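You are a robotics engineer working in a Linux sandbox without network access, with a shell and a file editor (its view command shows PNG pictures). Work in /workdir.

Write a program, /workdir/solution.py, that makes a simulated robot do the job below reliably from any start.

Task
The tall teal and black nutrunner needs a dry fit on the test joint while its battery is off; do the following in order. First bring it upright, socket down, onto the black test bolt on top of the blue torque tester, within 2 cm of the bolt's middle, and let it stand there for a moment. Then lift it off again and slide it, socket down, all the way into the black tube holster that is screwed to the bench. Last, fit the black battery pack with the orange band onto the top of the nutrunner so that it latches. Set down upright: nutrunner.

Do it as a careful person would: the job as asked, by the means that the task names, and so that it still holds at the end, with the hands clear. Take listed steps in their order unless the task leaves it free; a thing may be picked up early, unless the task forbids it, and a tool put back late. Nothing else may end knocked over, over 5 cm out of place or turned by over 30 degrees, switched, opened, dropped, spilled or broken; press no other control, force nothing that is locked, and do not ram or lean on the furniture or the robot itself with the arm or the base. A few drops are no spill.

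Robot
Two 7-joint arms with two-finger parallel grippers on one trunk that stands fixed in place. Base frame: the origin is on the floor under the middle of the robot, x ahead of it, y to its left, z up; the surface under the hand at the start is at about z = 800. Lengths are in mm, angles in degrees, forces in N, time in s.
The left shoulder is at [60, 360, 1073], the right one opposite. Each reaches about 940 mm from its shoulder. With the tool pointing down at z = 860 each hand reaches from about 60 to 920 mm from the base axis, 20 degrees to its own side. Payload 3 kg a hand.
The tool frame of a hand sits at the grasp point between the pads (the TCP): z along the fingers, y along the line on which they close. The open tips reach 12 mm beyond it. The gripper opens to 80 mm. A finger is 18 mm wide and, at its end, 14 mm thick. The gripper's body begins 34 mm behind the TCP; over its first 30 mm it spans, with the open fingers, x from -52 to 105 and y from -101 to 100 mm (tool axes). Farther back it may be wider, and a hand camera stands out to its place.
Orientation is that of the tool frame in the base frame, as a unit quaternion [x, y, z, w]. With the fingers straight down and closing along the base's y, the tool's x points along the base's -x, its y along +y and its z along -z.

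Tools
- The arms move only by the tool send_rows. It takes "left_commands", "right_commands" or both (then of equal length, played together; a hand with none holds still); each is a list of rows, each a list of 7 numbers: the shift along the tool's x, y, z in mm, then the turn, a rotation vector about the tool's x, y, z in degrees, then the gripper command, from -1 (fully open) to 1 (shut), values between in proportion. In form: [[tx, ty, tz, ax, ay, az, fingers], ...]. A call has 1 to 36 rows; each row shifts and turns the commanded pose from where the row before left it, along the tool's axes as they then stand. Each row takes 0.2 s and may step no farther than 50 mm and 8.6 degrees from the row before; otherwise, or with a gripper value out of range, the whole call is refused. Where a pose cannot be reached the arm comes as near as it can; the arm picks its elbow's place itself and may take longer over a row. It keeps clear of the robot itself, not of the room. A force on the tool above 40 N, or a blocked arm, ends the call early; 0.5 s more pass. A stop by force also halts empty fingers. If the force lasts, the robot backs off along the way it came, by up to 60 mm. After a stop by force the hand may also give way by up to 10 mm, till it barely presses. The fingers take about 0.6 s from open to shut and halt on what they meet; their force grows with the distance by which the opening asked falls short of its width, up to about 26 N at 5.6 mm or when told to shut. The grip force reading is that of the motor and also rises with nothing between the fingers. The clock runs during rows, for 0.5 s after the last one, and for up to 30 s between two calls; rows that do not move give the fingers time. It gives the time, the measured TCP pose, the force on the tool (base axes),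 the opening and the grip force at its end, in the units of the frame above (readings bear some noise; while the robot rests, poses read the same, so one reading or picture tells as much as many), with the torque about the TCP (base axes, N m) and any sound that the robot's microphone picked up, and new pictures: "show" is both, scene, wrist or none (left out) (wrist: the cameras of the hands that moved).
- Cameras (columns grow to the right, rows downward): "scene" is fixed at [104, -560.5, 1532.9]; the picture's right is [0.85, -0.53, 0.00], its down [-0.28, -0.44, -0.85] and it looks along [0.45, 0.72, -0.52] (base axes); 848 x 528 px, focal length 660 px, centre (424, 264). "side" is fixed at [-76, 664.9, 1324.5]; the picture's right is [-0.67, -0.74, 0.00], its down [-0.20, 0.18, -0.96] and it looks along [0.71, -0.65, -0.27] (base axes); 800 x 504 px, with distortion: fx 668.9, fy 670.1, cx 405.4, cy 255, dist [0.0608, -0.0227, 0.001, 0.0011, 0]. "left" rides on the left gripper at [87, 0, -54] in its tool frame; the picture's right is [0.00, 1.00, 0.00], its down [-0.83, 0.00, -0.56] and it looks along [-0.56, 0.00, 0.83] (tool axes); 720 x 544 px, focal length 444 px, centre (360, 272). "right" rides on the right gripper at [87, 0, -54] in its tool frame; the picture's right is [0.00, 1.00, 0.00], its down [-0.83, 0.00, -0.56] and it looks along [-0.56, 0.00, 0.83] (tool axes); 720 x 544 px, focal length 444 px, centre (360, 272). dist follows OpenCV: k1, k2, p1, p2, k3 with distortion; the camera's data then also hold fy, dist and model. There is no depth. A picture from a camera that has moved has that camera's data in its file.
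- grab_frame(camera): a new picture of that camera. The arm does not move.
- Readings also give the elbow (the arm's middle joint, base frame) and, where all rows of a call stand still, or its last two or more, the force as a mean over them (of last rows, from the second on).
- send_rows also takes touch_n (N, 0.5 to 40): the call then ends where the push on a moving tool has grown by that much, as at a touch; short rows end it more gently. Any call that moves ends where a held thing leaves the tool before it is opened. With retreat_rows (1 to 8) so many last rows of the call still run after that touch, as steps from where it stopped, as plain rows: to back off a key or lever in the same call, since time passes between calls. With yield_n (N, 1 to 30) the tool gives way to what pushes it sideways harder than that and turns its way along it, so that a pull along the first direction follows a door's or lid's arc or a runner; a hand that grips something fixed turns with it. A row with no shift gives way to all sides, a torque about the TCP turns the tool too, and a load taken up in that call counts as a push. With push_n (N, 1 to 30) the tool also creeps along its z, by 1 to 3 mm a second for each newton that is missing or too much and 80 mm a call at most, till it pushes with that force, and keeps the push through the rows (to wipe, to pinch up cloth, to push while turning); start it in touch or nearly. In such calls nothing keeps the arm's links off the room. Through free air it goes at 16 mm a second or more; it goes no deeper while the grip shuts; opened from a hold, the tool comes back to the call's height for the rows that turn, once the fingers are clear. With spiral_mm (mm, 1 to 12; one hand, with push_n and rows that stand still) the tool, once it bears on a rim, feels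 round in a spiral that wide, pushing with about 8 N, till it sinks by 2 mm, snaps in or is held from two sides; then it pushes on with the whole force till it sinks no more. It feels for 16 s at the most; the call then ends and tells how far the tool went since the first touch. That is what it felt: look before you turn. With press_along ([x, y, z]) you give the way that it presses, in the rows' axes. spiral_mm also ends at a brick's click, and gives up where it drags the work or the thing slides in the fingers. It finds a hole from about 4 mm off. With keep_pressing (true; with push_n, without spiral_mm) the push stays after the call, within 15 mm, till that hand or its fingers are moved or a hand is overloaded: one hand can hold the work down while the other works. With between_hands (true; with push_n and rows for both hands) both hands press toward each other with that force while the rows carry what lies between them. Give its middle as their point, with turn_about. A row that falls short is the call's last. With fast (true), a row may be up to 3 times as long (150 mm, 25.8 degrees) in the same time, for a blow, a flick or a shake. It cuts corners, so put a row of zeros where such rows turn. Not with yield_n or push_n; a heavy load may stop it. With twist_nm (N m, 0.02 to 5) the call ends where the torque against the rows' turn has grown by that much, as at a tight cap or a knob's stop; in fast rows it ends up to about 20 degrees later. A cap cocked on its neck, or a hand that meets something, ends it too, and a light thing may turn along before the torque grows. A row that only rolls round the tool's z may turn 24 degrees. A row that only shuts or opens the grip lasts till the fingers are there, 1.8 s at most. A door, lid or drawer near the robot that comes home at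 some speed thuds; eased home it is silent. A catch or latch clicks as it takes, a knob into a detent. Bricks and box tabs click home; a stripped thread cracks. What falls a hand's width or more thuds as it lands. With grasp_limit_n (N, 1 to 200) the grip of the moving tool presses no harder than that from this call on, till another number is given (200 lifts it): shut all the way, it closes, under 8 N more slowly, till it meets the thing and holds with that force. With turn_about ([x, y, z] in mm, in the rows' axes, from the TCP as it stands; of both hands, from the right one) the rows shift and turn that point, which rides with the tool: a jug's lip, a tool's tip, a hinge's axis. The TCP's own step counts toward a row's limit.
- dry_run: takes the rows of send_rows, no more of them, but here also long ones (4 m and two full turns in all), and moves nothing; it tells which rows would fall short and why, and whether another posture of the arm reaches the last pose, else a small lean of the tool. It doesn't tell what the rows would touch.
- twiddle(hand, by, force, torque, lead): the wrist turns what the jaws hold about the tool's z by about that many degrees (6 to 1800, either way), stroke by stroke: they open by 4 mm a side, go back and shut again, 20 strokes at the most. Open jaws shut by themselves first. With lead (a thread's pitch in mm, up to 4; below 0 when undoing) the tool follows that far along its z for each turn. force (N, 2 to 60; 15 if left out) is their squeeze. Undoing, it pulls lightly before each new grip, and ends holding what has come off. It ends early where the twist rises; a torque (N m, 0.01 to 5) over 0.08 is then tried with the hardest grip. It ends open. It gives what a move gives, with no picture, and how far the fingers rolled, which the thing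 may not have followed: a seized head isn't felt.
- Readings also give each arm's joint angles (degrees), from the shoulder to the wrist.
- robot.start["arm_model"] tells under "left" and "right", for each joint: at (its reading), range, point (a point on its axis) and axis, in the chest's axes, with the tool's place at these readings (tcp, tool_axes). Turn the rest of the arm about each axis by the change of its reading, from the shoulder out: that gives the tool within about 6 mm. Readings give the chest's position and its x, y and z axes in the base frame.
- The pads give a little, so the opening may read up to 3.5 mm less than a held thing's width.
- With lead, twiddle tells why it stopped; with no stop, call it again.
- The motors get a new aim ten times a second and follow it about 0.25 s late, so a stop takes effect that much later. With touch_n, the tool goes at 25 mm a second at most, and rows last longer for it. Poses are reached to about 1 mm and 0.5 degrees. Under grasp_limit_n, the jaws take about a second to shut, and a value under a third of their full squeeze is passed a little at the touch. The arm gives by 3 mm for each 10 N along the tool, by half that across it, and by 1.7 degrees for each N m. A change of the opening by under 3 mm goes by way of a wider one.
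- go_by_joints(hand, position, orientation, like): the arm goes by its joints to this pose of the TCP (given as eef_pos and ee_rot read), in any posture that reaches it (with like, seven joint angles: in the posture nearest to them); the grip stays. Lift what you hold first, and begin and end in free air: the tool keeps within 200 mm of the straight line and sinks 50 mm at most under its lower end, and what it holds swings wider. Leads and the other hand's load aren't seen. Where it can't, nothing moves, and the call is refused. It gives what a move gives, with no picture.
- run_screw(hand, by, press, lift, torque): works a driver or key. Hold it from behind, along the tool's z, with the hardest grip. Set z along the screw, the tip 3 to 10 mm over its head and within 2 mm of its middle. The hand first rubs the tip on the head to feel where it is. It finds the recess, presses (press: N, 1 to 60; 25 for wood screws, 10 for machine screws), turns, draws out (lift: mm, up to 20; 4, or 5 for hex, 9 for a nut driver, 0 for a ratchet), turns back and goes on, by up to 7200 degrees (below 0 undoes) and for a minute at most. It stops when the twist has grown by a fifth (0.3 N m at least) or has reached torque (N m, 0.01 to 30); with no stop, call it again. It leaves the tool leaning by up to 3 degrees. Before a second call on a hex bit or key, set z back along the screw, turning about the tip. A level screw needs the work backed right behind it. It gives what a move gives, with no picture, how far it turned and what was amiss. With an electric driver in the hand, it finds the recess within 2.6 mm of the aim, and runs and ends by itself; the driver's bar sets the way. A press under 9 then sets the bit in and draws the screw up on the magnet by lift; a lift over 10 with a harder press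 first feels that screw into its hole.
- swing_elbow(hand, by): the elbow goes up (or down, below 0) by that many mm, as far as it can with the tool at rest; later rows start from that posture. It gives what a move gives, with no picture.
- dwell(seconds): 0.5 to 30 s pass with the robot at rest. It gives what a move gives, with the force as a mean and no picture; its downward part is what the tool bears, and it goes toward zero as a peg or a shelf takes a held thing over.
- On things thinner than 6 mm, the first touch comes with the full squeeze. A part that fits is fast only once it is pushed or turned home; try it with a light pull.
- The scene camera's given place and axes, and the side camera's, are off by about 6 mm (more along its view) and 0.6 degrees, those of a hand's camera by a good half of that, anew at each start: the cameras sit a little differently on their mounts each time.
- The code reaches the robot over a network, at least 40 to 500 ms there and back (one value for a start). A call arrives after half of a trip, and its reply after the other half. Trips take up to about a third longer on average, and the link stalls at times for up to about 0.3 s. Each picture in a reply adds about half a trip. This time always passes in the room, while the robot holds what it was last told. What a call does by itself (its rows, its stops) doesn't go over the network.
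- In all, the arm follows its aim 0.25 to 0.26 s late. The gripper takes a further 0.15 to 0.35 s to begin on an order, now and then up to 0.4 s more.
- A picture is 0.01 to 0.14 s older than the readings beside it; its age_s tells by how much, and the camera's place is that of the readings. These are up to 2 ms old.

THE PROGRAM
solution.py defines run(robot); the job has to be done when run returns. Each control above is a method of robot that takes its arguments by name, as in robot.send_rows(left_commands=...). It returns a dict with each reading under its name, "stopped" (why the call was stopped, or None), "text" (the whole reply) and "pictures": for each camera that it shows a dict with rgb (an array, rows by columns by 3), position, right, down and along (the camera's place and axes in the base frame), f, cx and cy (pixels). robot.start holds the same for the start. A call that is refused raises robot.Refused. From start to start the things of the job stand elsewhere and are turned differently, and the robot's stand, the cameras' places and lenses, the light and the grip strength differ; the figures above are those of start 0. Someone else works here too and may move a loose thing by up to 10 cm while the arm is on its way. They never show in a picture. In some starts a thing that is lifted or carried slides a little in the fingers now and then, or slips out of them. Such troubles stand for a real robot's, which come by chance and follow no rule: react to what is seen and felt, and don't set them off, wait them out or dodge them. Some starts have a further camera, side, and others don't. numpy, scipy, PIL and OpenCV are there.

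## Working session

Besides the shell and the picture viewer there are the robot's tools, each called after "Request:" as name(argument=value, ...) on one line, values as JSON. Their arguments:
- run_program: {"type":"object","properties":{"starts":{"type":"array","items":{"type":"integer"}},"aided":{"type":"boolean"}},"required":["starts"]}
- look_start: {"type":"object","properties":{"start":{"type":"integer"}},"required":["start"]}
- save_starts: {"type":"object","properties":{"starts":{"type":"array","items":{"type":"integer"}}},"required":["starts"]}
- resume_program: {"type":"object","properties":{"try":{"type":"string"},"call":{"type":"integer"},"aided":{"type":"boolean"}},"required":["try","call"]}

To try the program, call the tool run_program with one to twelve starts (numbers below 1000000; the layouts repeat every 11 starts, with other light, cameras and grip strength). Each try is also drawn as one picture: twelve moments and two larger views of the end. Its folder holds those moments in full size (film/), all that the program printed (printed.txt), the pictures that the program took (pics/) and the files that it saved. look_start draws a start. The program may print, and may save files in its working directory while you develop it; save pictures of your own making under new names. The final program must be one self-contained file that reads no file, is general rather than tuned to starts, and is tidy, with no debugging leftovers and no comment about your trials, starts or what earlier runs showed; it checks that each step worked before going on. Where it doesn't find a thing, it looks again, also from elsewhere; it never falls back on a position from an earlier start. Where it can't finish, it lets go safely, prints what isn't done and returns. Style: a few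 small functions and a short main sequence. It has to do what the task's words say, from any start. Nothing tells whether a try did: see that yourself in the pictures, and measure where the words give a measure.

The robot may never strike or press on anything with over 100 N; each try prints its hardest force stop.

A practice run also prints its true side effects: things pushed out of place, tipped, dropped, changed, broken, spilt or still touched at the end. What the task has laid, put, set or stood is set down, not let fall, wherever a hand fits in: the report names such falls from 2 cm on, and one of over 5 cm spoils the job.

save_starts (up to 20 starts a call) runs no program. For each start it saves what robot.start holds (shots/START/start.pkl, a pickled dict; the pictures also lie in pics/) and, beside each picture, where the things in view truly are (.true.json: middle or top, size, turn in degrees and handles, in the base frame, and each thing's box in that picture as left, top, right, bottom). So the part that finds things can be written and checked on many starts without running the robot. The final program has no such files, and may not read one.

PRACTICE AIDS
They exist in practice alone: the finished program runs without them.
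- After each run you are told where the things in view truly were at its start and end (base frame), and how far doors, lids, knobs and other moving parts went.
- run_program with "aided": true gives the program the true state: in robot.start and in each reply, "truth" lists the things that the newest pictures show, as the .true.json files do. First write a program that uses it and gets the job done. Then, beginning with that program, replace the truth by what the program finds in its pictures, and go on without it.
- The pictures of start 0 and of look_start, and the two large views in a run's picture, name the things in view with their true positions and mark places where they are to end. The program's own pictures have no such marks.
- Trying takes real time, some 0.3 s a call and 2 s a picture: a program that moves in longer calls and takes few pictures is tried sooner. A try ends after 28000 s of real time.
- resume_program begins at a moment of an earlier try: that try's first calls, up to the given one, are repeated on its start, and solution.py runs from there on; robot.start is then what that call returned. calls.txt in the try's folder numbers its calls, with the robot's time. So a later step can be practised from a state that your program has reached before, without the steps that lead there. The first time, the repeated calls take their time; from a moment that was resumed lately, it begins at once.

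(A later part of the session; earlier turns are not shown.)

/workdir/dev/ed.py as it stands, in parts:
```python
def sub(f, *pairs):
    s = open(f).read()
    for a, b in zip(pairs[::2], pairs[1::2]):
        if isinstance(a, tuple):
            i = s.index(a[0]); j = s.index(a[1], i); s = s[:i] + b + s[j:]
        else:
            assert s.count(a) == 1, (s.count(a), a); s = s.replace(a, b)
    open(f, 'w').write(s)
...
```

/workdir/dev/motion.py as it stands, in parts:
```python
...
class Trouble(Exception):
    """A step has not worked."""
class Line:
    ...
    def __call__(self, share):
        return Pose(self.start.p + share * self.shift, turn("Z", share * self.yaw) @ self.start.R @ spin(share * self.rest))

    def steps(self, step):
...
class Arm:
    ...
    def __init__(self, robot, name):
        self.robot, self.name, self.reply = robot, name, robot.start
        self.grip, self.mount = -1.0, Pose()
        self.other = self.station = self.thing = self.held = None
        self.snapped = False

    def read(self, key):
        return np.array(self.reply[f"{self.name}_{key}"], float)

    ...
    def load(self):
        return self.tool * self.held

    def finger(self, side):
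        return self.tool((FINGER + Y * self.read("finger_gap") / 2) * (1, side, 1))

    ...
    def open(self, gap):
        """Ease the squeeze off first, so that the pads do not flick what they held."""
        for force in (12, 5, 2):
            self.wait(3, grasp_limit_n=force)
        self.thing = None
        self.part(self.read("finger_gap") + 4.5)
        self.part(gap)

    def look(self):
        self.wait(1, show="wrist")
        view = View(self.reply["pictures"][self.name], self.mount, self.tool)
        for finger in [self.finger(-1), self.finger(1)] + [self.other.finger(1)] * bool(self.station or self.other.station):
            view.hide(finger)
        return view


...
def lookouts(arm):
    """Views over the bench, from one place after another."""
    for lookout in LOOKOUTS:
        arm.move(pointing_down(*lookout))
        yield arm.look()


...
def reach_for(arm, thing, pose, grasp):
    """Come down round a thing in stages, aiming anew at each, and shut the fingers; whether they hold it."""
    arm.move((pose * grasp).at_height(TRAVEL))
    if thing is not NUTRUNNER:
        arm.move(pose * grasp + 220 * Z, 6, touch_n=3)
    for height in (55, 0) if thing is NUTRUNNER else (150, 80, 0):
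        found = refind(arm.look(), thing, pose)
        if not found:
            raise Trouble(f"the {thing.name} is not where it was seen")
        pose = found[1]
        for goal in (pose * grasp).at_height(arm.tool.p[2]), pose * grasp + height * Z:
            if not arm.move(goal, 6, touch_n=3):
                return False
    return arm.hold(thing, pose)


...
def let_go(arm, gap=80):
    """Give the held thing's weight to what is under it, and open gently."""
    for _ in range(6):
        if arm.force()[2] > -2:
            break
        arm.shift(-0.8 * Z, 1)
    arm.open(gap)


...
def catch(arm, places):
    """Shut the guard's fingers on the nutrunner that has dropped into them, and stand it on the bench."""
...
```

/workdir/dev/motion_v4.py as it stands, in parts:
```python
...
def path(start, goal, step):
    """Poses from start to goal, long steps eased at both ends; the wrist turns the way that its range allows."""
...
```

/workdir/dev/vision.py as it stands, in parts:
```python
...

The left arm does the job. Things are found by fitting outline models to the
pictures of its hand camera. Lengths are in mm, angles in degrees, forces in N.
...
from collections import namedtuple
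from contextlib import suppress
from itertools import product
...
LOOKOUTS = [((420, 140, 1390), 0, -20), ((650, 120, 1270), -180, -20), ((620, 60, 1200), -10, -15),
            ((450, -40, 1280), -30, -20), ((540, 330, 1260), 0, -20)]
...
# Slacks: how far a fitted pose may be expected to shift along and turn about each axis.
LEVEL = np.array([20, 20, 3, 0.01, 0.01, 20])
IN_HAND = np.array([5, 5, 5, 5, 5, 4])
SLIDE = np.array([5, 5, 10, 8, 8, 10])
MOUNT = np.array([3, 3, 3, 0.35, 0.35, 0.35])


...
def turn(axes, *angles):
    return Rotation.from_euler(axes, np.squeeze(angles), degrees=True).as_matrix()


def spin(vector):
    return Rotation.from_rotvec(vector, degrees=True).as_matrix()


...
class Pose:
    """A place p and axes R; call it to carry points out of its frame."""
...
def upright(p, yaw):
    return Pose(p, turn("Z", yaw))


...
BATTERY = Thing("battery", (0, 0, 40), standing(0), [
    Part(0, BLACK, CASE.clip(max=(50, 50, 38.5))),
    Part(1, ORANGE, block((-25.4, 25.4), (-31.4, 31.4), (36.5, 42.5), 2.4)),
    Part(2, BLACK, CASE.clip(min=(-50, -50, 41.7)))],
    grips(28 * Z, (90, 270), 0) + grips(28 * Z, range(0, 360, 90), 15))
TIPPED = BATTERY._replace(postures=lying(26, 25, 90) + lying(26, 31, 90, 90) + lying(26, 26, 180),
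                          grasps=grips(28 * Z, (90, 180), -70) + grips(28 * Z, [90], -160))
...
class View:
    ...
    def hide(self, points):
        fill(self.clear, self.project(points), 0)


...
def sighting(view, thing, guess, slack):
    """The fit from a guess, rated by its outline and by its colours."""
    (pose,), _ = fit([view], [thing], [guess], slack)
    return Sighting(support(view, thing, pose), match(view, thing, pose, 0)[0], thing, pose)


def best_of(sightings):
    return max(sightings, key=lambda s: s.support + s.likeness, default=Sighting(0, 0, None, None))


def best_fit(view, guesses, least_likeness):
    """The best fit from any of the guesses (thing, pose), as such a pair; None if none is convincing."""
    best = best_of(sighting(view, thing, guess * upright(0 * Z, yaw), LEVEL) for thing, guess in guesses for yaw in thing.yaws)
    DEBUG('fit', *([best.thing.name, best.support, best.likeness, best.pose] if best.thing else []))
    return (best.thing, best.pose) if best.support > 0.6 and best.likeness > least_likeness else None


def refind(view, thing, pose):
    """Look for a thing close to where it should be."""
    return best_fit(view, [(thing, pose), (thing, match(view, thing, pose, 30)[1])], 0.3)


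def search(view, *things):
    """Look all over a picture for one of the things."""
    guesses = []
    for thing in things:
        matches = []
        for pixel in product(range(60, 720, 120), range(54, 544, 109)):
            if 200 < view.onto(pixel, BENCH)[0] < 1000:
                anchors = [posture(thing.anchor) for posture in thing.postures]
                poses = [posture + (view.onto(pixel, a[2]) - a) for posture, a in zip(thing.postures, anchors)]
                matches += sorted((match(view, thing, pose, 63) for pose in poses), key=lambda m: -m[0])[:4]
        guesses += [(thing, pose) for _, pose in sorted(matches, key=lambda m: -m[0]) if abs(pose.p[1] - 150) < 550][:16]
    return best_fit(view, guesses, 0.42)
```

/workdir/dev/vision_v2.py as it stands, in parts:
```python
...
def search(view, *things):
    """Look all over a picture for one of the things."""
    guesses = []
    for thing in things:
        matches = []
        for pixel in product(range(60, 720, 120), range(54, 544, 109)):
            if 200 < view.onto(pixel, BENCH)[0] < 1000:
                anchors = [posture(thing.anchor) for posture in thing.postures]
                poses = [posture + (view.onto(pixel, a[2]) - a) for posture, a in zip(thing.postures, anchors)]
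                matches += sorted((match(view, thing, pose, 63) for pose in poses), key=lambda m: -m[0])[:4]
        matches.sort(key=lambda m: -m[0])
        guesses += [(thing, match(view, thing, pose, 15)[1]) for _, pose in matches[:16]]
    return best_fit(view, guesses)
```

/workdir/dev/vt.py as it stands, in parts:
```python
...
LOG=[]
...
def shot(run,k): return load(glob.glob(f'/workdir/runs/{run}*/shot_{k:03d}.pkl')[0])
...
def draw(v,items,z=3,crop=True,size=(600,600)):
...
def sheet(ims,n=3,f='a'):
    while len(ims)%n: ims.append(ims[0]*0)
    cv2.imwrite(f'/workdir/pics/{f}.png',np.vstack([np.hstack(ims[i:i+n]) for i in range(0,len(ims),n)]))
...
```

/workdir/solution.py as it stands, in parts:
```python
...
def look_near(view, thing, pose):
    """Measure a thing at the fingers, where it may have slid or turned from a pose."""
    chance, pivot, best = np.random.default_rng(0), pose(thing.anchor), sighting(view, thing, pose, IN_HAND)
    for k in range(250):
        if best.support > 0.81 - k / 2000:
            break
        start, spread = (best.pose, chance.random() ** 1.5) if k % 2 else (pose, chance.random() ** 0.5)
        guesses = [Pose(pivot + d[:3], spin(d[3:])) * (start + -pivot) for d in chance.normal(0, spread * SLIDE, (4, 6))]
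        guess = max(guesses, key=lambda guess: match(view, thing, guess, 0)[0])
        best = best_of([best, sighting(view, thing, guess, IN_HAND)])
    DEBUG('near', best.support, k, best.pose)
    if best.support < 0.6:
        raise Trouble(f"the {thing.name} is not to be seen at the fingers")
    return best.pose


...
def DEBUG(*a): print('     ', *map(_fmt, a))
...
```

```bash
cd /workdir; cat dev/tail.py dev/inject.py dev/vt.py dev/ed.py dev/brief.py dev/lg.sh dev/shots.py dev/mont.py; ls runs/043_start33; python dev/brief.py 043 160 | head -80
```

```text
# ================= development only
import pickle as _pk, traceback as _tb, inspect as _in
np.set_printoptions(precision=1, suppress=True, linewidth=200)
TMAX = 1100
def _fmt(a):
    if hasattr(a, 'tilt'): return f'{a.p} yaw {wrap(a.yaw):.1f} tilt {a.tilt:.1f}'
    if isinstance(a, (float, np.floating)): return f'{a:.2f}'
    return str(a)
def DEBUG(*a): print('     ', *map(_fmt, a))
_send, _look, _run, _n = Arm.send, Arm.look, run, [0, 0]
def _where(): return '/'.join(f.function for f in _in.stack()[::-1] if f.filename.endswith('solution.py') and not f.function.startswith(('_', 'run', '<')))
def _s(s, **o):
    if s.reply['time_s'] > TMAX: raise SystemError('dev time limit')
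    try: _send(s, **o)
    finally: _log(s, o)
def _log(s, o):
    r, n = s.reply, s.name
    extra = [l.replace('the force on the tool changed by as much as was asked; the commanded pose now lies on the row\'s line, as far along as the tool got', 'touch')[:400] for l in r['text'].split('\n') if l and not l.startswith(('left_', 'right_', 'chest', 'time_s', 'left joints', 'right joints', 'pic', 'Pic', 'stops so far'))]
    if 'show' not in o or r['stopped'] or 'heard' in r['text']:
        print('t', r['time_s'], _where(), s.tool.p, f'yaw {wrap(s.tool.yaw):.0f} el {r[n + "_elbow"][2]:.0f}', 'F', np.array(r.get(n + '_mean force', r[n + '_contact_force'])), 'M', r[n + '_moment'], 'gap', r[n + '_finger_gap'], r[n + '_grasp_force'], 'STOP' if r['stopped'] else '', extra or '', f"| other F {s.other.read('contact_force')} gap {s.other.read('finger_gap')}" if s.other.station else '', np.array(r['right_joint angles']).round().astype(int) if s.other.station or n == 'right' else '')
def _l(s):
    v = _look(s); r = s.reply
    pic = dict(r['pictures'][s.name]); pic.update(truth=r.get('truth'), tcp=s.tool.p, quat=s.read('ee_rot'), gap=s.read('finger_gap'), mount=(s.mount.p, s.mount.R), held=(s.held.p, s.held.R) if s.thing else None, where=_where(), clear=np.packbits(v.clear))
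    pic['rgb'] = cv2.imencode('.png', pic['rgb'])[1].ravel()
    _pk.dump(pic, open(f'shot_{_n[0]:03d}.pkl', 'wb'))
    print('   LOOK', _n[0], 't', r['time_s'], _where(), *[f"| {t['name'][:3]} {t['centre']} {t['yaw']} {t['tilt']}" for t in r.get('truth') or [] if t['name'] in ('cordless nutrunner', 'battery pack')]); _n[0] += 1
    return v
_swing = Arm.swing
def _sw(s, goal):
    try: _swing(s, goal)
    except Trouble as e: print('SWING', e); raise
    _log(s, {})
Arm.send, Arm.look, Arm.swing = _s, _l, _sw
def run(robot):
    res = 'RETURNED'
    try: _run(robot)
    except Exception as e: print(_tb.format_exc()); res = 'CRASH ' + repr(e)
    print(' ' * 2600, res)

# ================= injected battery drops (development only)
_lift, _st = lift_battery, {}
def lift_battery(arm, places):
    _lift(arm, places)
    if _st: return
    _st['rng'] = rng = np.random.default_rng(int(arm.robot.start['pictures']['left']['rgb'].sum()) + SALT)
    kind = CHOICE[rng.integers(len(CHOICE))]
    seat = places[NUTRUNNER.name] * Pose(280 * Z)
    aside = upright(places[TESTER.name](FREE_SPOT), seat.yaw).at_height(seat.p[2] + 40)
    arm.carry(aside.at_height(BENCH + 70)); arm.carry(aside)
    s = rng.uniform(0, 1)
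    if kind == 0: arm.carry(aside + s * (seat((0, -16, 40)) - aside.p))
    a = rng.uniform(0, 6.28); t = 8 if kind == 0 else 50
    if kind: arm.carry(aside.at_height(BENCH + 150)); a = 1.57 if kind == 1 else 0
    arm.move(arm.tool * Pose(R=spin([t * np.cos(a), t * np.sin(a), 0])))
    print('INJECT achieve/', kind, round(s, 2))
    arm.thing = None; arm.part(80); arm.shift(60 * Z)
    arm.move(pointing_down(arm.tool.p, arm.tool.yaw))
    raise Trouble('injected drop')
import sys,pickle,glob,time,json,builtins
sys.path.insert(0,'/workdir/dev')
import numpy as np
np.set_printoptions(precision=2,suppress=True,linewidth=180)
def fmt(a):
    if hasattr(a,'tilt'): return f'{a.p} yaw {wrap(a.yaw):.1f} tilt {a.tilt:.1f}'
    if isinstance(a,(float,np.floating)): return f'{a:.2f}'
    return str(a)
LOG=[]
def DEBUG(*a):
    LOG.append(a)
    if builtins.VERB: print('  ',*map(fmt,a))
builtins.DEBUG=DEBUG; builtins.VERB=True
exec(open('/workdir/dev/vision.py').read()+open('/workdir/dev/motion.py').read())
def shot(run,k): return load(glob.glob(f'/workdir/runs/{run}*/shot_{k:03d}.pkl')[0])
def load(f,mount=None):
    p=pickle.load(open(f,'rb'))
    if p['rgb'].ndim==1: p['rgb']=cv2.imdecode(p['rgb'],1)
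    tool=Pose(p['tcp'],Rotation.from_quat(p['quat']).as_matrix())
    mount=mount or Pose(*p.get('mount',()))
    v=View(p,mount,tool); [v.hide(tool((FINGER+Y*float(p.get('gap',80))/2)*(1,s,1))) for s in (-1,1)]; v.clear=np.unpackbits(p['clear']).reshape(544,720) if 'clear' in p else v.clear; v.raw=p['rgb']; v.tool=tool; v.T={t['name']:t for t in p.get('truth') or []}; v.file=f; v.where=p.get('where'); v.held=Pose(*p['held']) if p.get('held') else None
    return v
def true_pose(T,thing):
    if thing is NUTRUNNER: t=T['cordless nutrunner']; return upright(np.array(t['centre'])-140*Z,t['yaw'])
    if thing is BATTERY: t=T['battery pack']; return upright(np.array(t['centre'])-26*Z,t['yaw'])
    if thing is TESTER: t=T['torque tester']; return upright(np.array(t['centre'])+[20,0,-26],t['yaw'])
    t=T['tool holster']; return upright(np.array(t['top'])-12*Z,t['yaw'])
def draw(v,items,z=3,crop=True,size=(600,600)):
    im=cv2.resize((255*(v.raw[:,:,::-1]/255.)**.65).astype(np.uint8),None,fx=z,fy=z,interpolation=cv2.INTER_CUBIC); A=[]
    for th,po in items:
        P,n=outline(v,th,po)
        if not len(P): continue
        m,c,w=edges(v,P,n,1); q=(v.project(P)+.5)*z-.5; A.append(q)
        for a,mm,cc,ww in zip(q,m,c,w): cv2.circle(im,tuple(np.round(a).astype(int)),2,(0,255,0) if abs(mm)<.5*ww and cc>.2 else (0,0,255),-1)
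    if crop and A:
        A=np.vstack(A); c=(A.min(0)+A.max(0))/2; h=np.ptp(A,axis=0).max()+40
        s=size[0]/h; return cv2.warpAffine(im,np.array([[s,0,size[0]/2-s*c[0]],[0,s,size[1]/2-s*c[1]]]),size,flags=cv2.INTER_AREA)
    return cv2.resize(im,size,interpolation=cv2.INTER_AREA)
def sheet(ims,n=3,f='a'):
    while len(ims)%n: ims.append(ims[0]*0)
    cv2.imwrite(f'/workdir/pics/{f}.png',np.vstack([np.hstack(ims[i:i+n]) for i in range(0,len(ims),n)]))
def mv(m): return np.r_[m.p,Rotation.from_matrix(m.R).as_rotvec(degrees=True)]
def sub(f, *pairs):
    s = open(f).read()
    for a, b in zip(pairs[::2], pairs[1::2]):
        if isinstance(a, tuple):
            i = s.index(a[0]); j = s.index(a[1], i); s = s[:i] + b + s[j:]
        else:
            assert s.count(a) == 1, (s.count(a), a); s = s.replace(a, b)
    open(f, 'w').write(s)
V, M, T = '/workdir/dev/vision.py', '/workdir/dev/motion.py', '/workdir/dev/tail.py'
import sys,glob,re
for d in sorted(glob.glob(f'/workdir/runs/{sys.argv[1]}*'),key=lambda d:int(d.split('start')[1])):
    L=open(d+'/printed.txt').read().split('\n'); T=[l.split()[1] for l in L if l.startswith('t ')]
    out=[]; look=''; t=''
    for l in L:
        if l.startswith('t '): t=l.split()[1].split('.')[0]
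        if 'LOOK' in l: look=l.split()[1]; where=l
        if l.startswith('INJECT'): out.append('INJ '+l.split('achieve/')[1][:22])
        elif l.startswith(('Trouble','Not done')) and 'injected' not in l: out.append(f'[{t}s #{look}] '+l.replace('Trouble: the ','').replace('nutrunner','N')[:48])
        elif 'left the tool' in l: out.append('SLIP '+l.split()[2][8:35])
        elif 'reach_for/hold' in l: out.append('hold'+l.split('gap')[1].split()[0][:2])
        elif 'swing_upright/hold' in l: out.append('swing')
        elif 'put_down/let_go/open/part' in l and out[-1]!='down': out.append('down')
        elif 'heard: snap' in l: out.append('SNAP')
        elif 'blocked' in l or 'above 40' in l: out.append(f'BLOCK{t}')
        elif 'reach_for/move' in l and 'STOP' in l: out.append(f'touch{t}')
        elif ' probe ' in l: out.append('p'+str(round(float(l.strip(' ]').split()[-1]))))
    print('==',d.split('/')[-1],[l.strip() for l in L if l.strip()][-1][:150],T[-1:],' '.join(out)[:int(sys.argv[2]) if sys.argv[2:] else 600])
# lg.sh RUN T0 T1 [width]
awk -v a=$2 -v b=$3 '/^t /{t=$2} /LOOK/{t=$4} t>=a&&t<=b' /workdir/runs/$1/printed.txt | sed -E 's/achieve\///; s/ el [0-9]+//; s/ M \[[^]]*\]//; s/ \| bat.*//; s/  +/ /g; s/\[ /[/g; s/; the commanded pose is now the measured one//; s/out of reach, approached as far as the arm can/OOR/; s/[a-z_]+\/([a-z_]+\/[a-z_]+\/[a-z_]+ )/\1/' | cut -c1-${4:-300}
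exec(open('/workdir/dev/vt.py').read())
r=sys.argv[1]; ims=[draw(shot(r,int(k)),[],crop=False,size=(480,363)) for k in sys.argv[2:]]
sheet(ims,min(3,len(ims)))
import sys,cv2,numpy as np,pickle
d=sys.argv[1]; tags=sys.argv[2:]
ims=[]
for t in tags:
    im=pickle.load(open(f'{d}/shot_{t}.pkl','rb'))['rgb'][:,:,::-1]
    ims.append(cv2.resize(im,(720,544)))
if len(ims)%2: ims.append(ims[0]*0)
cv2.imwrite('/workdir/pics/a.png',np.vstack([np.hstack(ims[i:i+2]) for i in range(0,len(ims),2)]))
calls.txt
film
film.png
pics
printed.txt
shot_000.pkl
shot_001.pkl
shot_002.pkl
shot_003.pkl
shot_004.pkl
shot_005.pkl
shot_006.pkl
shot_007.pkl
shot_008.pkl
shot_009.pkl
shot_010.pkl
shot_011.pkl
shot_012.pkl
shot_013.pkl
shot_014.pkl
shot_015.pkl
shot_016.pkl
shot_017.pkl
shot_018.pkl
shot_019.pkl
shot_020.pkl
shot_021.pkl
shot_022.pkl
shot_023.pkl
shot_024.pkl
shot_025.pkl
shot_026.pkl
shot_027.pkl
shot_028.pkl
shot_029.pkl
shot_030.pkl
shot_031.pkl
shot_032.pkl
shot_033.pkl
shot_034.pkl
shot_035.pkl
shot_036.pkl
shot_037.pkl
shot_038.pkl
shot_039.pkl
shot_040.pkl
shot_041.pkl
shot_042.pkl
solution.py
== 043_start33 RETURNED ['619.5'] hold62 p6 p0 p0 p0 hold62 p-1 p1 hold50 INJ  2 0.48 [491s #34] battery is not where it was seen. [521s #36] battery is not where it was seen. [552s #38] battery
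== 043_start34 RETURNED ['596.9'] hold61 p6 p6 p0 p0 hold61 p6 p34 p0 p1 hold49 INJ  2 0.06 hold61 down hold50 SNAP
== 043_start35 RETURNED ['516.1'] hold61 p6 p0 hold62 p33 p0 p0 hold49 INJ  0 0.64 [371s #30] battery is not where it was seen. [406s #33] battery is not where it was seen. [441s #36] battery is
== 043_start36 RETURNED ['875.4'] hold62 p0 p6 p0 p6 p0 hold62 p-5 p-1 hold50 INJ  0 0.03 hold49 SLIP fit_battery/carry/move [547s #41] battery slipped out of the left hand. hold49 SLIP fit_batt
== 043_start37 RETURNED ['475.6'] hold62 p6 p6 p6 p0 hold61 p-8 p-1 hold50 INJ  1 0.42 hold50 SNAP
== 043_start38 RETURNED ['473.4'] hold61 p0 hold61 p-1 p9 p-2 hold49 SLIP fit_battery/lift_battery/ca [356s #27] battery slipped out of the left hand. hold50 SNAP
== 043_start39 RETURNED ['708.7'] hold62 [89s #6] left hand did not get where it was sent. down hold62 [204s #12] N slipped out of the left hand. down hold62 p6 p0 hold61 p0 p2 hold50 SLIP fit_b
== 043_start40 RETURNED ['425.7'] hold61 p5 p-1 hold62 p-8 p-2 hold50 SLIP fit_battery/lift_battery/ca [314s #26] battery slipped out of the left hand. hold50 SNAP
```

```bash
cd /workdir; sh dev/lg.sh 043_start33 455 525 200; echo; sh dev/lg.sh 043_start35 335 410 200; grep -h "LOOK 3[34] " runs/043_start33/printed.txt | cut -c1-250; grep -hE "LOOK (28|29|30) " runs/043_start35/printed.txt | cut -c1-250
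```

```text
t 456.3 lift_battery/part/wait [515. 94.2 977.1] yaw 68 F [-0.2 0.1 -1. ] gap 80.2 0.1 ['heard: thud'] 
t 459.2 lift_battery/shift/move [515.1 94.8 1035.9] yaw 68 F [0.1 0.2 0. ] gap 80.2 0.1 
t 462.9 fit_battery/lift_battery/move [515.6 95. 1036.1] yaw 68 F [0.1 0.1 -0.1] gap 80.2 0.0 
Trouble: injected drop.
t 464.7 rise/part/wait [515.6 95. 1036.1] yaw 68 F [-0.1 0.1 0.2] gap 80.2 0.0 
t 467.9 clear_hand/rise/move [515.1 94.3 1169.9] yaw 68 F [0.2 0.4 0.3] gap 80.2 0.0 
t 472.3 fit_battery/lift_battery/find/lookouts/move [421.5 138.5 1390.5] yaw 0 F [0.3 -0.2 0. ] gap 80.2 0.0 
 LOOK 33 t 473.5 fit_battery/lift_battery/find/lookouts | cor [719.0, 220.0, 956.0] -23.0 1
 fit battery 0.92 0.59 [568.6 71.9 851.9] yaw 157.6 tilt 180.0
t 484.3 fit_battery/lift_battery/take_hold/reach_for/move [567.1 71.9 1169.7] yaw 67 F [0.1 -0. -0.2] gap 80.2 0.1 
t 491.2 fit_battery/lift_battery/take_hold/reach_for/move [568.9 71.4 1043.6] yaw 67 F [-0. 0.1 -0.2] gap 80.2 0.1 
 LOOK 34 t 492.4 fit_battery/lift_battery/take_hold/reach_for | cor [719.0, 220.0, 956.0] -23.0 1
 fit battery 0.53 0.40 [567.4 68.1 855.2] yaw 157.7 tilt 180.0
Trouble: the battery is not where it was seen.
t 494.5 rise/part/wait [568.9 71.3 1043.6] yaw 67 F [0. -0.3 -0. ] gap 80.2 0.1 
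t 497.8 clear_hand/rise/move [568.9 71.5 1170.2] yaw 67 F [0.4 0.1 0.1] gap 80.2 0.1 
t 502.5 fit_battery/lift_battery/find/lookouts/move [419.9 139.6 1389.5] yaw 0 F [0.1 0.1 0.2] gap 80.2 0.0 
 LOOK 35 t 503.8 fit_battery/lift_battery/find/lookouts | cor [719.0, 220.0, 956.0] -23.0 1
 fit battery 0.88 0.58 [568.1 71.6 852. ] yaw 157.4 tilt 180.0
t 514.8 fit_battery/lift_battery/take_hold/reach_for/move [568.7 72.2 1170.1] yaw 67 F [-0.1 0.1 -0.1] gap 80.2 0.1 
t 521.8 fit_battery/lift_battery/take_hold/reach_for/move [568.9 72.3 1045.2] yaw 68 F [-0.1 0. -0.2] gap 80.2 0.1 
 LOOK 36 t 523.0 fit_battery/lift_battery/take_hold/reach_for | cor [719.0, 220.0, 956.0] -23.0 1
 fit battery 0.53 0.38 [567.7 68.2 855.2] yaw 157.6 tilt 180.0
Trouble: the battery is not where it was seen.

t 336.4 lift_battery/shift/move [592.3 164.8 1221.8] yaw 69 F [-0.4 0.1 -0. ] gap 79.8 0.0 
t 338.9 fit_battery/lift_battery/move [592.2 164.8 1222.6] yaw 69 F [-0.5 0.1 0.3] gap 79.8 0.0 
Trouble: injected drop.
t 340.4 rise/part/wait [592.2 164.8 1222.5] yaw 69 F [0. 0.1 -0.1] gap 79.8 0.1 
t 342.8 clear_hand/rise/move [592.2 164.8 1222.6] yaw 69 F [-0.1 0.1 -0. ] gap 79.8 0.0 
t 346.9 fit_battery/lift_battery/find/lookouts/move [420.8 140.7 1389.4] yaw -0 F [-0.4 0. 0. ] gap 79.8 0.1 
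 LOOK 28 t 347.8 fit_battery/lift_battery/find/lookouts | cor [669.0, 219.0, 955.0] -22.0 1
 fit battery 0.71 0.62 [606. 267.7 800.1] yaw 158.6 tilt 0.0
t 357.1 fit_battery/lift_battery/take_hold/reach_for/move [605.6 268.3 1170.6] yaw -21 F [-0.2 -0.1 0. ] gap 79.8 0.1 
t 363.7 fit_battery/lift_battery/take_hold/reach_for/move [606. 267. 1047.8] yaw -21 F [-0.2 -0.3 0.1] gap 79.8 0.1 
 LOOK 29 t 364.6 fit_battery/lift_battery/take_hold/reach_for | cor [669.0, 219.0, 955.0] -22.0 1
 fit battery 0.75 0.70 [605.2 265.5 804. ] yaw 159.3 tilt 0.0
t 367.3 fit_battery/lift_battery/take_hold/reach_for/move [605.7 265.4 1047.7] yaw -21 F [0. 0. -0.2] gap 79.8 0.1 
t 371.7 fit_battery/lift_battery/take_hold/reach_for/move [605.1 265.5 982.2] yaw -21 F [-0.1 -0.1 -0.2] gap 79.8 0.2 
 LOOK 30 t 372.6 fit_battery/lift_battery/take_hold/reach_for | cor [669.0, 219.0, 955.0] -22.0 1
 fit battery 0.52 0.48 [602.9 266.4 809.8] yaw 159.2 tilt 0.0
Trouble: the battery is not where it was seen.
t 374.2 rise/part/wait [605.2 265.5 982.3] yaw -21 F [0. -0.1 -0. ] gap 79.8 0.0 
t 377.7 clear_hand/rise/move [605.7 266.9 1170.1] yaw -21 F [-0.3 -0.1 0.2] gap 79.8 0.0 
t 381.2 fit_battery/lift_battery/find/lookouts/move [420.6 138.1 1390.3] yaw 0 F [-0. -0. -0.] gap 79.8 0.0 
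 LOOK 31 t 382.1 fit_battery/lift_battery/find/lookouts | cor [669.0, 219.0, 955.0] -22.0 1
 fit battery 0.67 0.63 [605.9 267.7 800.1] yaw 158.5 tilt 0.0
t 391.8 fit_battery/lift_battery/take_hold/reach_for/move [607. 267. 1169.7] yaw -22 F [-0.2 -0.2 0.1] gap 79.8 0.1 
t 398.4 fit_battery/lift_battery/take_hold/reach_for/move [605.8 267.2 1048.1] yaw -21 F [-0.2 0.1 -0.1] gap 79.8 0.0 
 LOOK 32 t 399.3 fit_battery/lift_battery/take_hold/reach_for | cor [669.0, 219.0, 955.0] -22.0 1
 fit battery 0.76 0.70 [605.2 265.4 804.1] yaw 159.3 tilt 0.0
t 401.9 fit_battery/lift_battery/take_hold/reach_for/move [604.9 265.7 1048.3] yaw -21 F [-0. -0.3 0.1] gap 79.8 0.0 
t 406.3 fit_battery/lift_battery/take_hold/reach_for/move [604.9 265.3 981.4] yaw -21 F [0.3 -0.2 0.2] gap 79.8 0.0 
 LOOK 33 t 407.2 fit_battery/lift_battery/take_hold/reach_for | cor [669.0, 219.0, 955.0] -22.0 1
 fit battery 0.49 0.48 [602.8 266.7 809.8] yaw 159.2 tilt 0.0
Trouble: the battery is not where it was seen.
t 408.9 rise/part/wait [604.9 265.3 981.5] yaw -21 F [-0.1 0.3 0.1] gap 79.8 0.1 
   LOOK 33 t 473.5 achieve/fit_battery/lift_battery/lift_battery/find/lookouts | cor [719.0, 220.0, 956.0] -23.0 1
   LOOK 34 t 492.4 achieve/fit_battery/lift_battery/lift_battery/take_hold/reach_for | cor [719.0, 220.0, 956.0] -23.0 1 | bat [568.0, 72.0, 825.0] -22.0 90
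   LOOK 28 t 347.8 achieve/fit_battery/lift_battery/lift_battery/find/lookouts | cor [669.0, 219.0, 955.0] -22.0 1
   LOOK 29 t 364.6 achieve/fit_battery/lift_battery/lift_battery/take_hold/reach_for | cor [669.0, 219.0, 955.0] -22.0 1 | bat [608.0, 264.0, 832.0] -21.0 162
   LOOK 30 t 372.6 achieve/fit_battery/lift_battery/lift_battery/take_hold/reach_for | cor [669.0, 219.0, 955.0] -22.0 1 | bat [608.0, 264.0, 832.0] -21.0 162
```

```bash
cd /workdir; cat > /tmp/a.py <<'E'
exec(open('/workdir/dev/vt.py').read())
ims=[]
for r,ks in (('043_start33',(33,34)),('043_start35',(28,29,30))):
    v=shot(r,ks[0]); th,po=search(v,BATTERY,TIPPED); ims.append(draw(v,[(th,po)],size=(450,450)))
    for k in ks[1:]:
        v=shot(r,k); f=refind(v,th,po); po=LOG[-1][-1]; ims.append(draw(v,[(th,po)],size=(450,450)))
sheet(ims)
E
python /tmp/a.py
```

```text
   fit battery 0.92 0.59 [568.6   71.85 851.95] yaw 157.6 tilt 180.0
   fit battery 0.53 0.40 [567.4   68.08 855.21] yaw 157.7 tilt 180.0
   fit battery 0.71 0.62 [605.97 267.73 800.13] yaw 158.6 tilt 0.0
   fit battery 0.75 0.70 [605.16 265.45 804.02] yaw 159.3 tilt 0.0
   fit battery 0.52 0.48 [602.9  266.42 809.8 ] yaw 159.2 tilt 0.0
```

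View /workdir/pics/a.png

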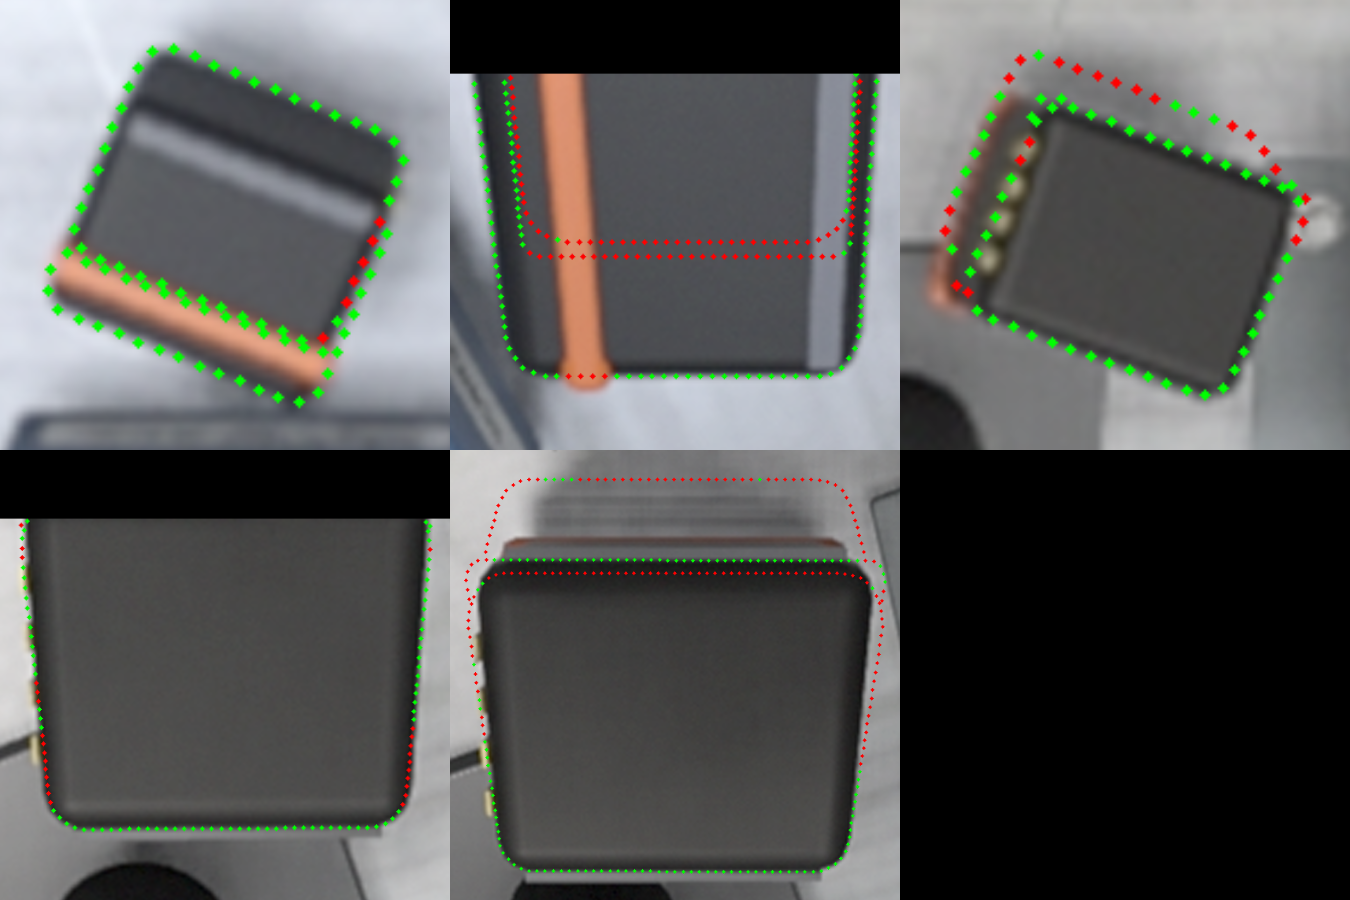

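```bash
cd /workdir; ls shots | head -30; f=$(ls shots/*/pics/*scene*.true.json | head -1); python -c "
import json,sys
d=json.load(open('$f'))
for t in (d if isinstance(d,list) else d.get('things',d)): print(t)
"; grep -h "LOOK" runs/043_start40/printed.txt | cut -c1-120 | sed 's/achieve\///'
```

```text
0
1
10
11
12
13
14
15
16
17
18
19
2
3
4
5
6
7
8
9
{'name': 'cordless nutrunner', 'centre': [418.0, 140.0, 940.0], 'size': [50.0, 62.0, 280.0], 'yaw': -103.0, 'tilt': 0, 'foot_top_z': [800.0, 1080.0], 'box': [321, 243, 374, 417]}
{'name': 'torque tester', 'centre': [680.0, 75.0, 826.0], 'size': [146.0, 120.0, 52.0], 'yaw': -90.0, 'tilt': 0, 'foot_top_z': [800.0, 852.0], 'box': [467, 331, 564, 408]}
{'name': 'tool holster', 'top': [720.0, 220.0, 812.0], 'size': [29.0, 29.0], 'yaw': -90.0, 'box': [445, 277, 520, 348]}
{'name': 'direction switch', 'centre': [405.0, 113.0, 1062.0], 'handles': [[405.0, 111.0, 1062.0]], 'moves': 'slides', 'axis': [0.97, -0.23, 0.0], 'now': 0.0, 'shut_open': [0.0, 12.0], 'box': [341, 276, 353, 288]}
{'name': 'nutrunner trigger', 'centre': [444.0, 134.0, 1000.0], 'handles': [[450.0, 132.0, 1000.0]], 'moves': 'slides', 'axis': [-0.97, 0.23, 0.0], 'now': -0.0, 'shut_open': [0.0, 6.0], 'box': [363, 289, 373, 319]}
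{'name': 'pallet switch', 'centre': [675.0, 405.0, 882.0], 'handles': [[675.0, 405.0, 888.0]], 'moves': 'turns', 'axis': [0.0, 0.0, -1.0], 'pivot': [675.0, 405.0, 870.0], 'now': 0.0, 'shut_open': [0.0, 90.0], 'box': [403, 240, 418, 259]}
   LOOK 0 t 10.8 look_round/lookouts | cor [444.0, 192.0, 940.0] -100.0 0
   LOOK 1 t 26.0 look_round | cor [444.0, 192.0, 940.0] -100.0 0
   LOOK 2 t 30.8 look_round | cor [444.0, 192.0, 940.0] -100.0 0
   LOOK 3 t 37.4 look_round | cor [444.0, 192.0, 940.0] -100.0 0
   LOOK 4 t 44.4 dry_fit/lift_nutrunner/take_hold/reach_for | cor [444.0, 192.0, 940.0] -100.0 0
   LOOK 5 t 51.9 dry_fit/lift_nutrunner/take_hold/reach_for | cor [444.0, 192.0, 940.0] -100.0 0
   LOOK 6 t 65.4 dry_fit/lift_nutrunner/look_at_load | cor [444.0, 192.0, 940.0] -10.0 0 | bat [480.0, -150.0, 8
   LOOK 7 t 78.4 dry_fit/lift_nutrunner/bring/look_at_load | cor [444.0, 192.0, 1051.0] -10.0 0 | bat [480.0, -1
   LOOK 8 t 85.9 dry_fit/bring/look_at_load | cor [700.0, 74.0, 1040.0] -31.0 0
   LOOK 9 t 91.8 dry_fit/stand_on_bolt/lower_into/bring/look_at_load | cor [699.0, 75.0, 1008.0] -31.0 0
   LOOK 10 t 100.0 dry_fit/stand_on_bolt/lower_into/bring/look_at_load | cor [700.0, 75.0, 1008.0] -31.0 0
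   LOOK 11 t 127.1 dry_fit/stand_on_bolt/stands_free/see_at | cor [701.0, 75.0, 995.0] -31.0 0
   LOOK 12 t 143.0 dry_fit/see_at | cor [701.0, 75.0, 995.0] -31.0 0
   LOOK 13 t 146.5 holster/lift_nutrunner/take_hold/reach_for | cor [701.0, 75.0, 995.0] -31.0 0
   LOOK 14 t 152.6 holster/lift_nutrunner/take_hold/reach_for | cor [701.0, 75.0, 995.0] -31.0 0
   LOOK 15 t 162.1 holster/lift_nutrunner/look_at_load | cor [701.0, 75.0, 995.0] -31.0 0
   LOOK 16 t 176.4 holster/lift_nutrunner/bring/look_at_load | cor [701.0, 75.0, 1050.0] -31.0 0
   LOOK 17 t 182.5 holster/bring/look_at_load | cor [701.0, 174.0, 1049.0] -24.0 0
   LOOK 18 t 188.4 holster/lower_into/bring/look_at_load | cor [720.0, 219.0, 1046.0] -24.0 0
   LOOK 19 t 230.5 holster/slide_home/look_at_load | cor [719.0, 219.0, 955.0] -23.0 1
   LOOK 20 t 256.5 holster/see_at | cor [719.0, 219.0, 954.0] -23.0 1
   LOOK 21 t 263.5 fit_battery/lift_battery/lift_battery/find/lookouts | cor [719.0, 219.0, 954.0] -23.0 1
   LOOK 22 t 280.9 fit_battery/lift_battery/lift_battery/take_hold/reach_for | cor [719.0, 219.0, 954.0] -23.0 1
   LOOK 23 t 288.9 fit_battery/lift_battery/lift_battery/take_hold/reach_for | cor [719.0, 219.0, 954.0] -23.0 1
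   LOOK 24 t 296.8 fit_battery/lift_battery/lift_battery/take_hold/reach_for | cor [719.0, 219.0, 954.0] -23.0 1
   LOOK 25 t 309.9 fit_battery/lift_battery/lift_battery/look_at_load | cor [719.0, 219.0, 954.0] -23.0 1 | bat 
   LOOK 26 t 310.9 fit_battery/lift_battery/lift_battery | cor [719.0, 219.0, 954.0] -23.0 1 | bat [480.0, -151.
   LOOK 27 t 325.3 fit_battery/lift_battery/lift_battery/find/lookouts | cor [719.0, 219.0, 954.0] -23.0 1
   LOOK 28 t 345.0 fit_battery/lift_battery/lift_battery/take_hold/reach_for | cor [719.0, 219.0, 954.0] -23.0 1
   LOOK 29 t 352.9 fit_battery/lift_battery/lift_battery/take_hold/reach_for | cor [719.0, 219.0, 954.0] -23.0 1
   LOOK 30 t 360.8 fit_battery/lift_battery/lift_battery/take_hold/reach_for | cor [719.0, 219.0, 954.0] -23.0 1
   LOOK 31 t 373.9 fit_battery/lift_battery/lift_battery/look_at_load | cor [719.0, 219.0, 954.0] -23.0 1 | bat 
   LOOK 32 t 374.9 fit_battery/lift_battery/lift_battery | cor [719.0, 219.0, 954.0] -23.0 1 | bat [487.0, -1.0,
   LOOK 33 t 388.7 fit_battery/look_at_load | cor [719.0, 219.0, 954.0] -23.0 1 | bat [713.0, 200.0, 1159.0] -22
   LOOK 34 t 392.1 fit_battery/latch/bring/look_at_load | cor [719.0, 219.0, 954.0] -23.0 1 | bat [712.0, 201.0,
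   LOOK 35 t 422.5 fit_battery/see_at | cor [720.0, 221.0, 954.0] -23.0 1 | bat [721.0, 224.0, 1120.0] -22.0 1
```

```bash
cd /workdir; cat > /tmp/a.py <<'E'
import glob,pickle,numpy as np
for d in sorted(glob.glob('/workdir/runs/0*')):
    fs=sorted(glob.glob(d+'/shot_*.pkl'))
    if len(fs)<6: continue
    tr={}; 
    for f in fs:
        try: p=pickle.load(open(f,'rb'))
        except Exception: continue
        for t in p.get('truth') or []:
            if 'centre' in t and t['name'] in('torque tester','cordless nutrunner','battery pack'): tr.setdefault(t['name'],[]).append((f[-7:-4],p.get('where') or '',np.array(t['centre']),p.get('held') is not None))
    out=[]
    a=tr.get('torque tester')
    if a:
        s=np.ptp([x[2] for x in a],axis=0)
        if s.max()>1: out.append(f'tester {s}')
    for n in ('cordless nutrunner','battery pack'):
        a=tr.get(n,[])
        for x,y in zip(a,a[1:]):
            if y[3] and (n[0]=='c' or 'batt' in y[1]): break
            if np.linalg.norm(x[2]-y[2])>8: out.append(f'{n[:3]} {x[0]}->{y[0]} {x[2]}->{y[2]} {y[1][-25:]}'); break
    if out: print(d.split('/')[-1],out)
E
python /tmp/a.py | cut -c1-220 | tail -40
```

```text
004_start0 ['cor own->ift [418. 140. 940.]->[416. 140. 960.] ']
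005_start0 ['cor erh->_r1 [808.  58. 952.]->[ 702.   73. 1001.] ']
007_start0 ['cor t_a->t_b [ 700.   74. 1006.]->[699.  75. 995.] ']
008_start0 ['cor _in->erh [721. 220. 999.]->[ 718.  219. 1055.] ']
010_start0 ['bat bat->ver [ 480. -150.  826.]->[ 679.  219. 1161.] ']
011_start0 ['bat own->rim [ 724.  220. 1120.]->[ 679.  219. 1161.] ']
014_start3 ['cor _n4->ted [488.  30. 940.]->[ 486.   31. 1024.] ']
023_start6 ['cor 007->008 [490. -26. 940.]->[523.  36. 824.] survey']
027_start3 ['cor 007->008 [489.  30. 940.]->[482. -26. 825.] survey']
027_start6 ['cor 007->008 [490. -26. 940.]->[471. -21. 824.] survey']
031_start3 ['cor 005->006 [489.  30. 940.]->[486. -55. 823.] ry_fit/take/find/lookouts']
034_start11 ['cor 005->006 [418. 140. 940.]->[288. -32.  49.] ry_fit/rise/move/lookouts']
034_start12 ['cor 005->006 [606. 155. 940.]->[716.  45. 849.] ck_up/shift/move/lookouts']
034_start16 ['cor 005->006 [582.  83. 940.]->[603.   2. 824.] ck_up/shift/move/lookouts']
039_start15 ['bat 010->012 [ 480. -100.  826.]->[ 495. -106.  826.] /take/take_hold/reach_for']
039_start6 ['bat 023->024 [ 480. -200.  826.]->[ 451. -202.  826.] ry_fit/take/find/lookouts']
```

```bash
cd /workdir; cp dev/vision.py dev/vision_v6.py; cp dev/motion.py dev/motion_v6.py; cat > /tmp/e.py <<'E'
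import sys; sys.path.insert(0,'/workdir/dev')
from ed import *
sub(V, ('The left arm does the job.','from contextlib'), '''The left hand does the job; while it carries the nutrunner, the right one stays
loosely round the handle as a catch. Things are found by fitting outline models
to the pictures of the left hand's camera.
Lengths are in mm, angles in degrees, forces in N.
"""
from collections import deque, namedtuple
''',
'''IN_HAND = np.array([5, 5, 5, 5, 5, 4])
SLIDE = np.array([5, 5, 10, 8, 8, 10])
MOUNT = np.array([3, 3, 3, 0.35, 0.35, 0.35])
''','''IN_HAND = np.array([5, 5, 5, 5, 5, 4])          # a thing at the fingers
SLIDE = np.array([5, 5, 10, 8, 8, 10])          # one that has slid in them
MOUNT = np.array([3, 3, 3, 0.35, 0.35, 0.35])   # the camera on the hand
''',
'LEVEL = np.array([20, 20, 3, 0.01, 0.01, 20])\n','LEVEL = np.array([20, 20, 3, 0.01, 0.01, 20])   # a thing on the bench\n',
'''    best = best_of(sighting(view, thing, guess * upright(0 * Z, yaw), LEVEL) for thing, guess in guesses for yaw in thing.yaws)
''','''    best = best_of(sighting(view, thing, guess * upright(0 * Z, yaw), LEVEL)
                   for thing, guess in guesses for yaw in thing.yaws)
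''',
'''        guesses += [(thing, pose) for _, pose in sorted(matches, key=lambda m: -m[0]) if abs(pose.p[1] - 150) < 550][:16]
''','''        matches.sort(key=lambda m: -m[0])
        guesses += [(thing, pose) for _, pose in matches if abs(pose.p[1] - 150) < 550][:16]
''')
sub(M, '''        self.grip, self.mount = -1.0, Pose()
''','''        self.grip, self.mount, self.lookouts = -1.0, Pose(), deque(LOOKOUTS)
''',
'for lookout in LOOKOUTS:','for lookout in arm.lookouts:',
'''        if not found:
            raise Trouble(f"the {thing.name} is not where''','''        if not found:
            arm.lookouts.rotate(-1)
            raise Trouble(f"the {thing.name} is not where''',
'''    for _ in range(6):
        try:
            step(arm''','''    for _ in range(12):
        try:
            step(arm''',
'''        return Pose(self.start.p + share * self.shift, turn("Z", share * self.yaw) @ self.start.R @ spin(share * self.rest))
''','''        axes = turn("Z", share * self.yaw) @ self.start.R @ spin(share * self.rest)
        return Pose(self.start.p + share * self.shift, axes)
''',
'''        for finger in [self.finger(-1), self.finger(1)] + [self.other.finger(1)] * bool(self.station or self.other.station):
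            view.hide(finger)
''','''        view.hide(self.finger(-1))
        view.hide(self.finger(1))
        if self.station or self.other.station:
            view.hide(self.other.finger(1))
''')
sub(T,'TMAX = 1100','TMAX = 1800')
E
python /tmp/e.py
cat > dev/final.sh <<'E'
cd /workdir; cat dev/vision.py dev/motion.py | grep -v '^ *DEBUG(' > solution.py
python -c "import solution"; python -m pyflakes solution.py 2>/dev/null; awk 'length>120{print FILENAME": "FNR" long "length}' solution.py; grep -n "DEBUG\|truth\|pickle" solution.py; wc -l solution.py
E
sh dev/final.sh
```

```text
solution.py: 575 long 121
894 solution.py
```

```bash
cd /workdir; sed -n 575p solution.py; cat > /tmp/e.py <<'E'
import sys; sys.path.insert(0,'/workdir/dev')
from ed import *
sub(M, '''        guesses = [Pose(pivot + d[:3], spin(d[3:])) * (start + -pivot) for d in chance.normal(0, spread * SLIDE, (4, 6))]
''','''        slides = chance.normal(0, spread * SLIDE, (4, 6))
        guesses = [Pose(pivot + slide[:3], spin(slide[3:])) * (start + -pivot) for slide in slides]
''')
E
python /tmp/e.py; sh dev/final.sh
```

```text
        guesses = [Pose(pivot + d[:3], spin(d[3:])) * (start + -pivot) for d in chance.normal(0, spread * SLIDE, (4, 6))]
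895 solution.py
```

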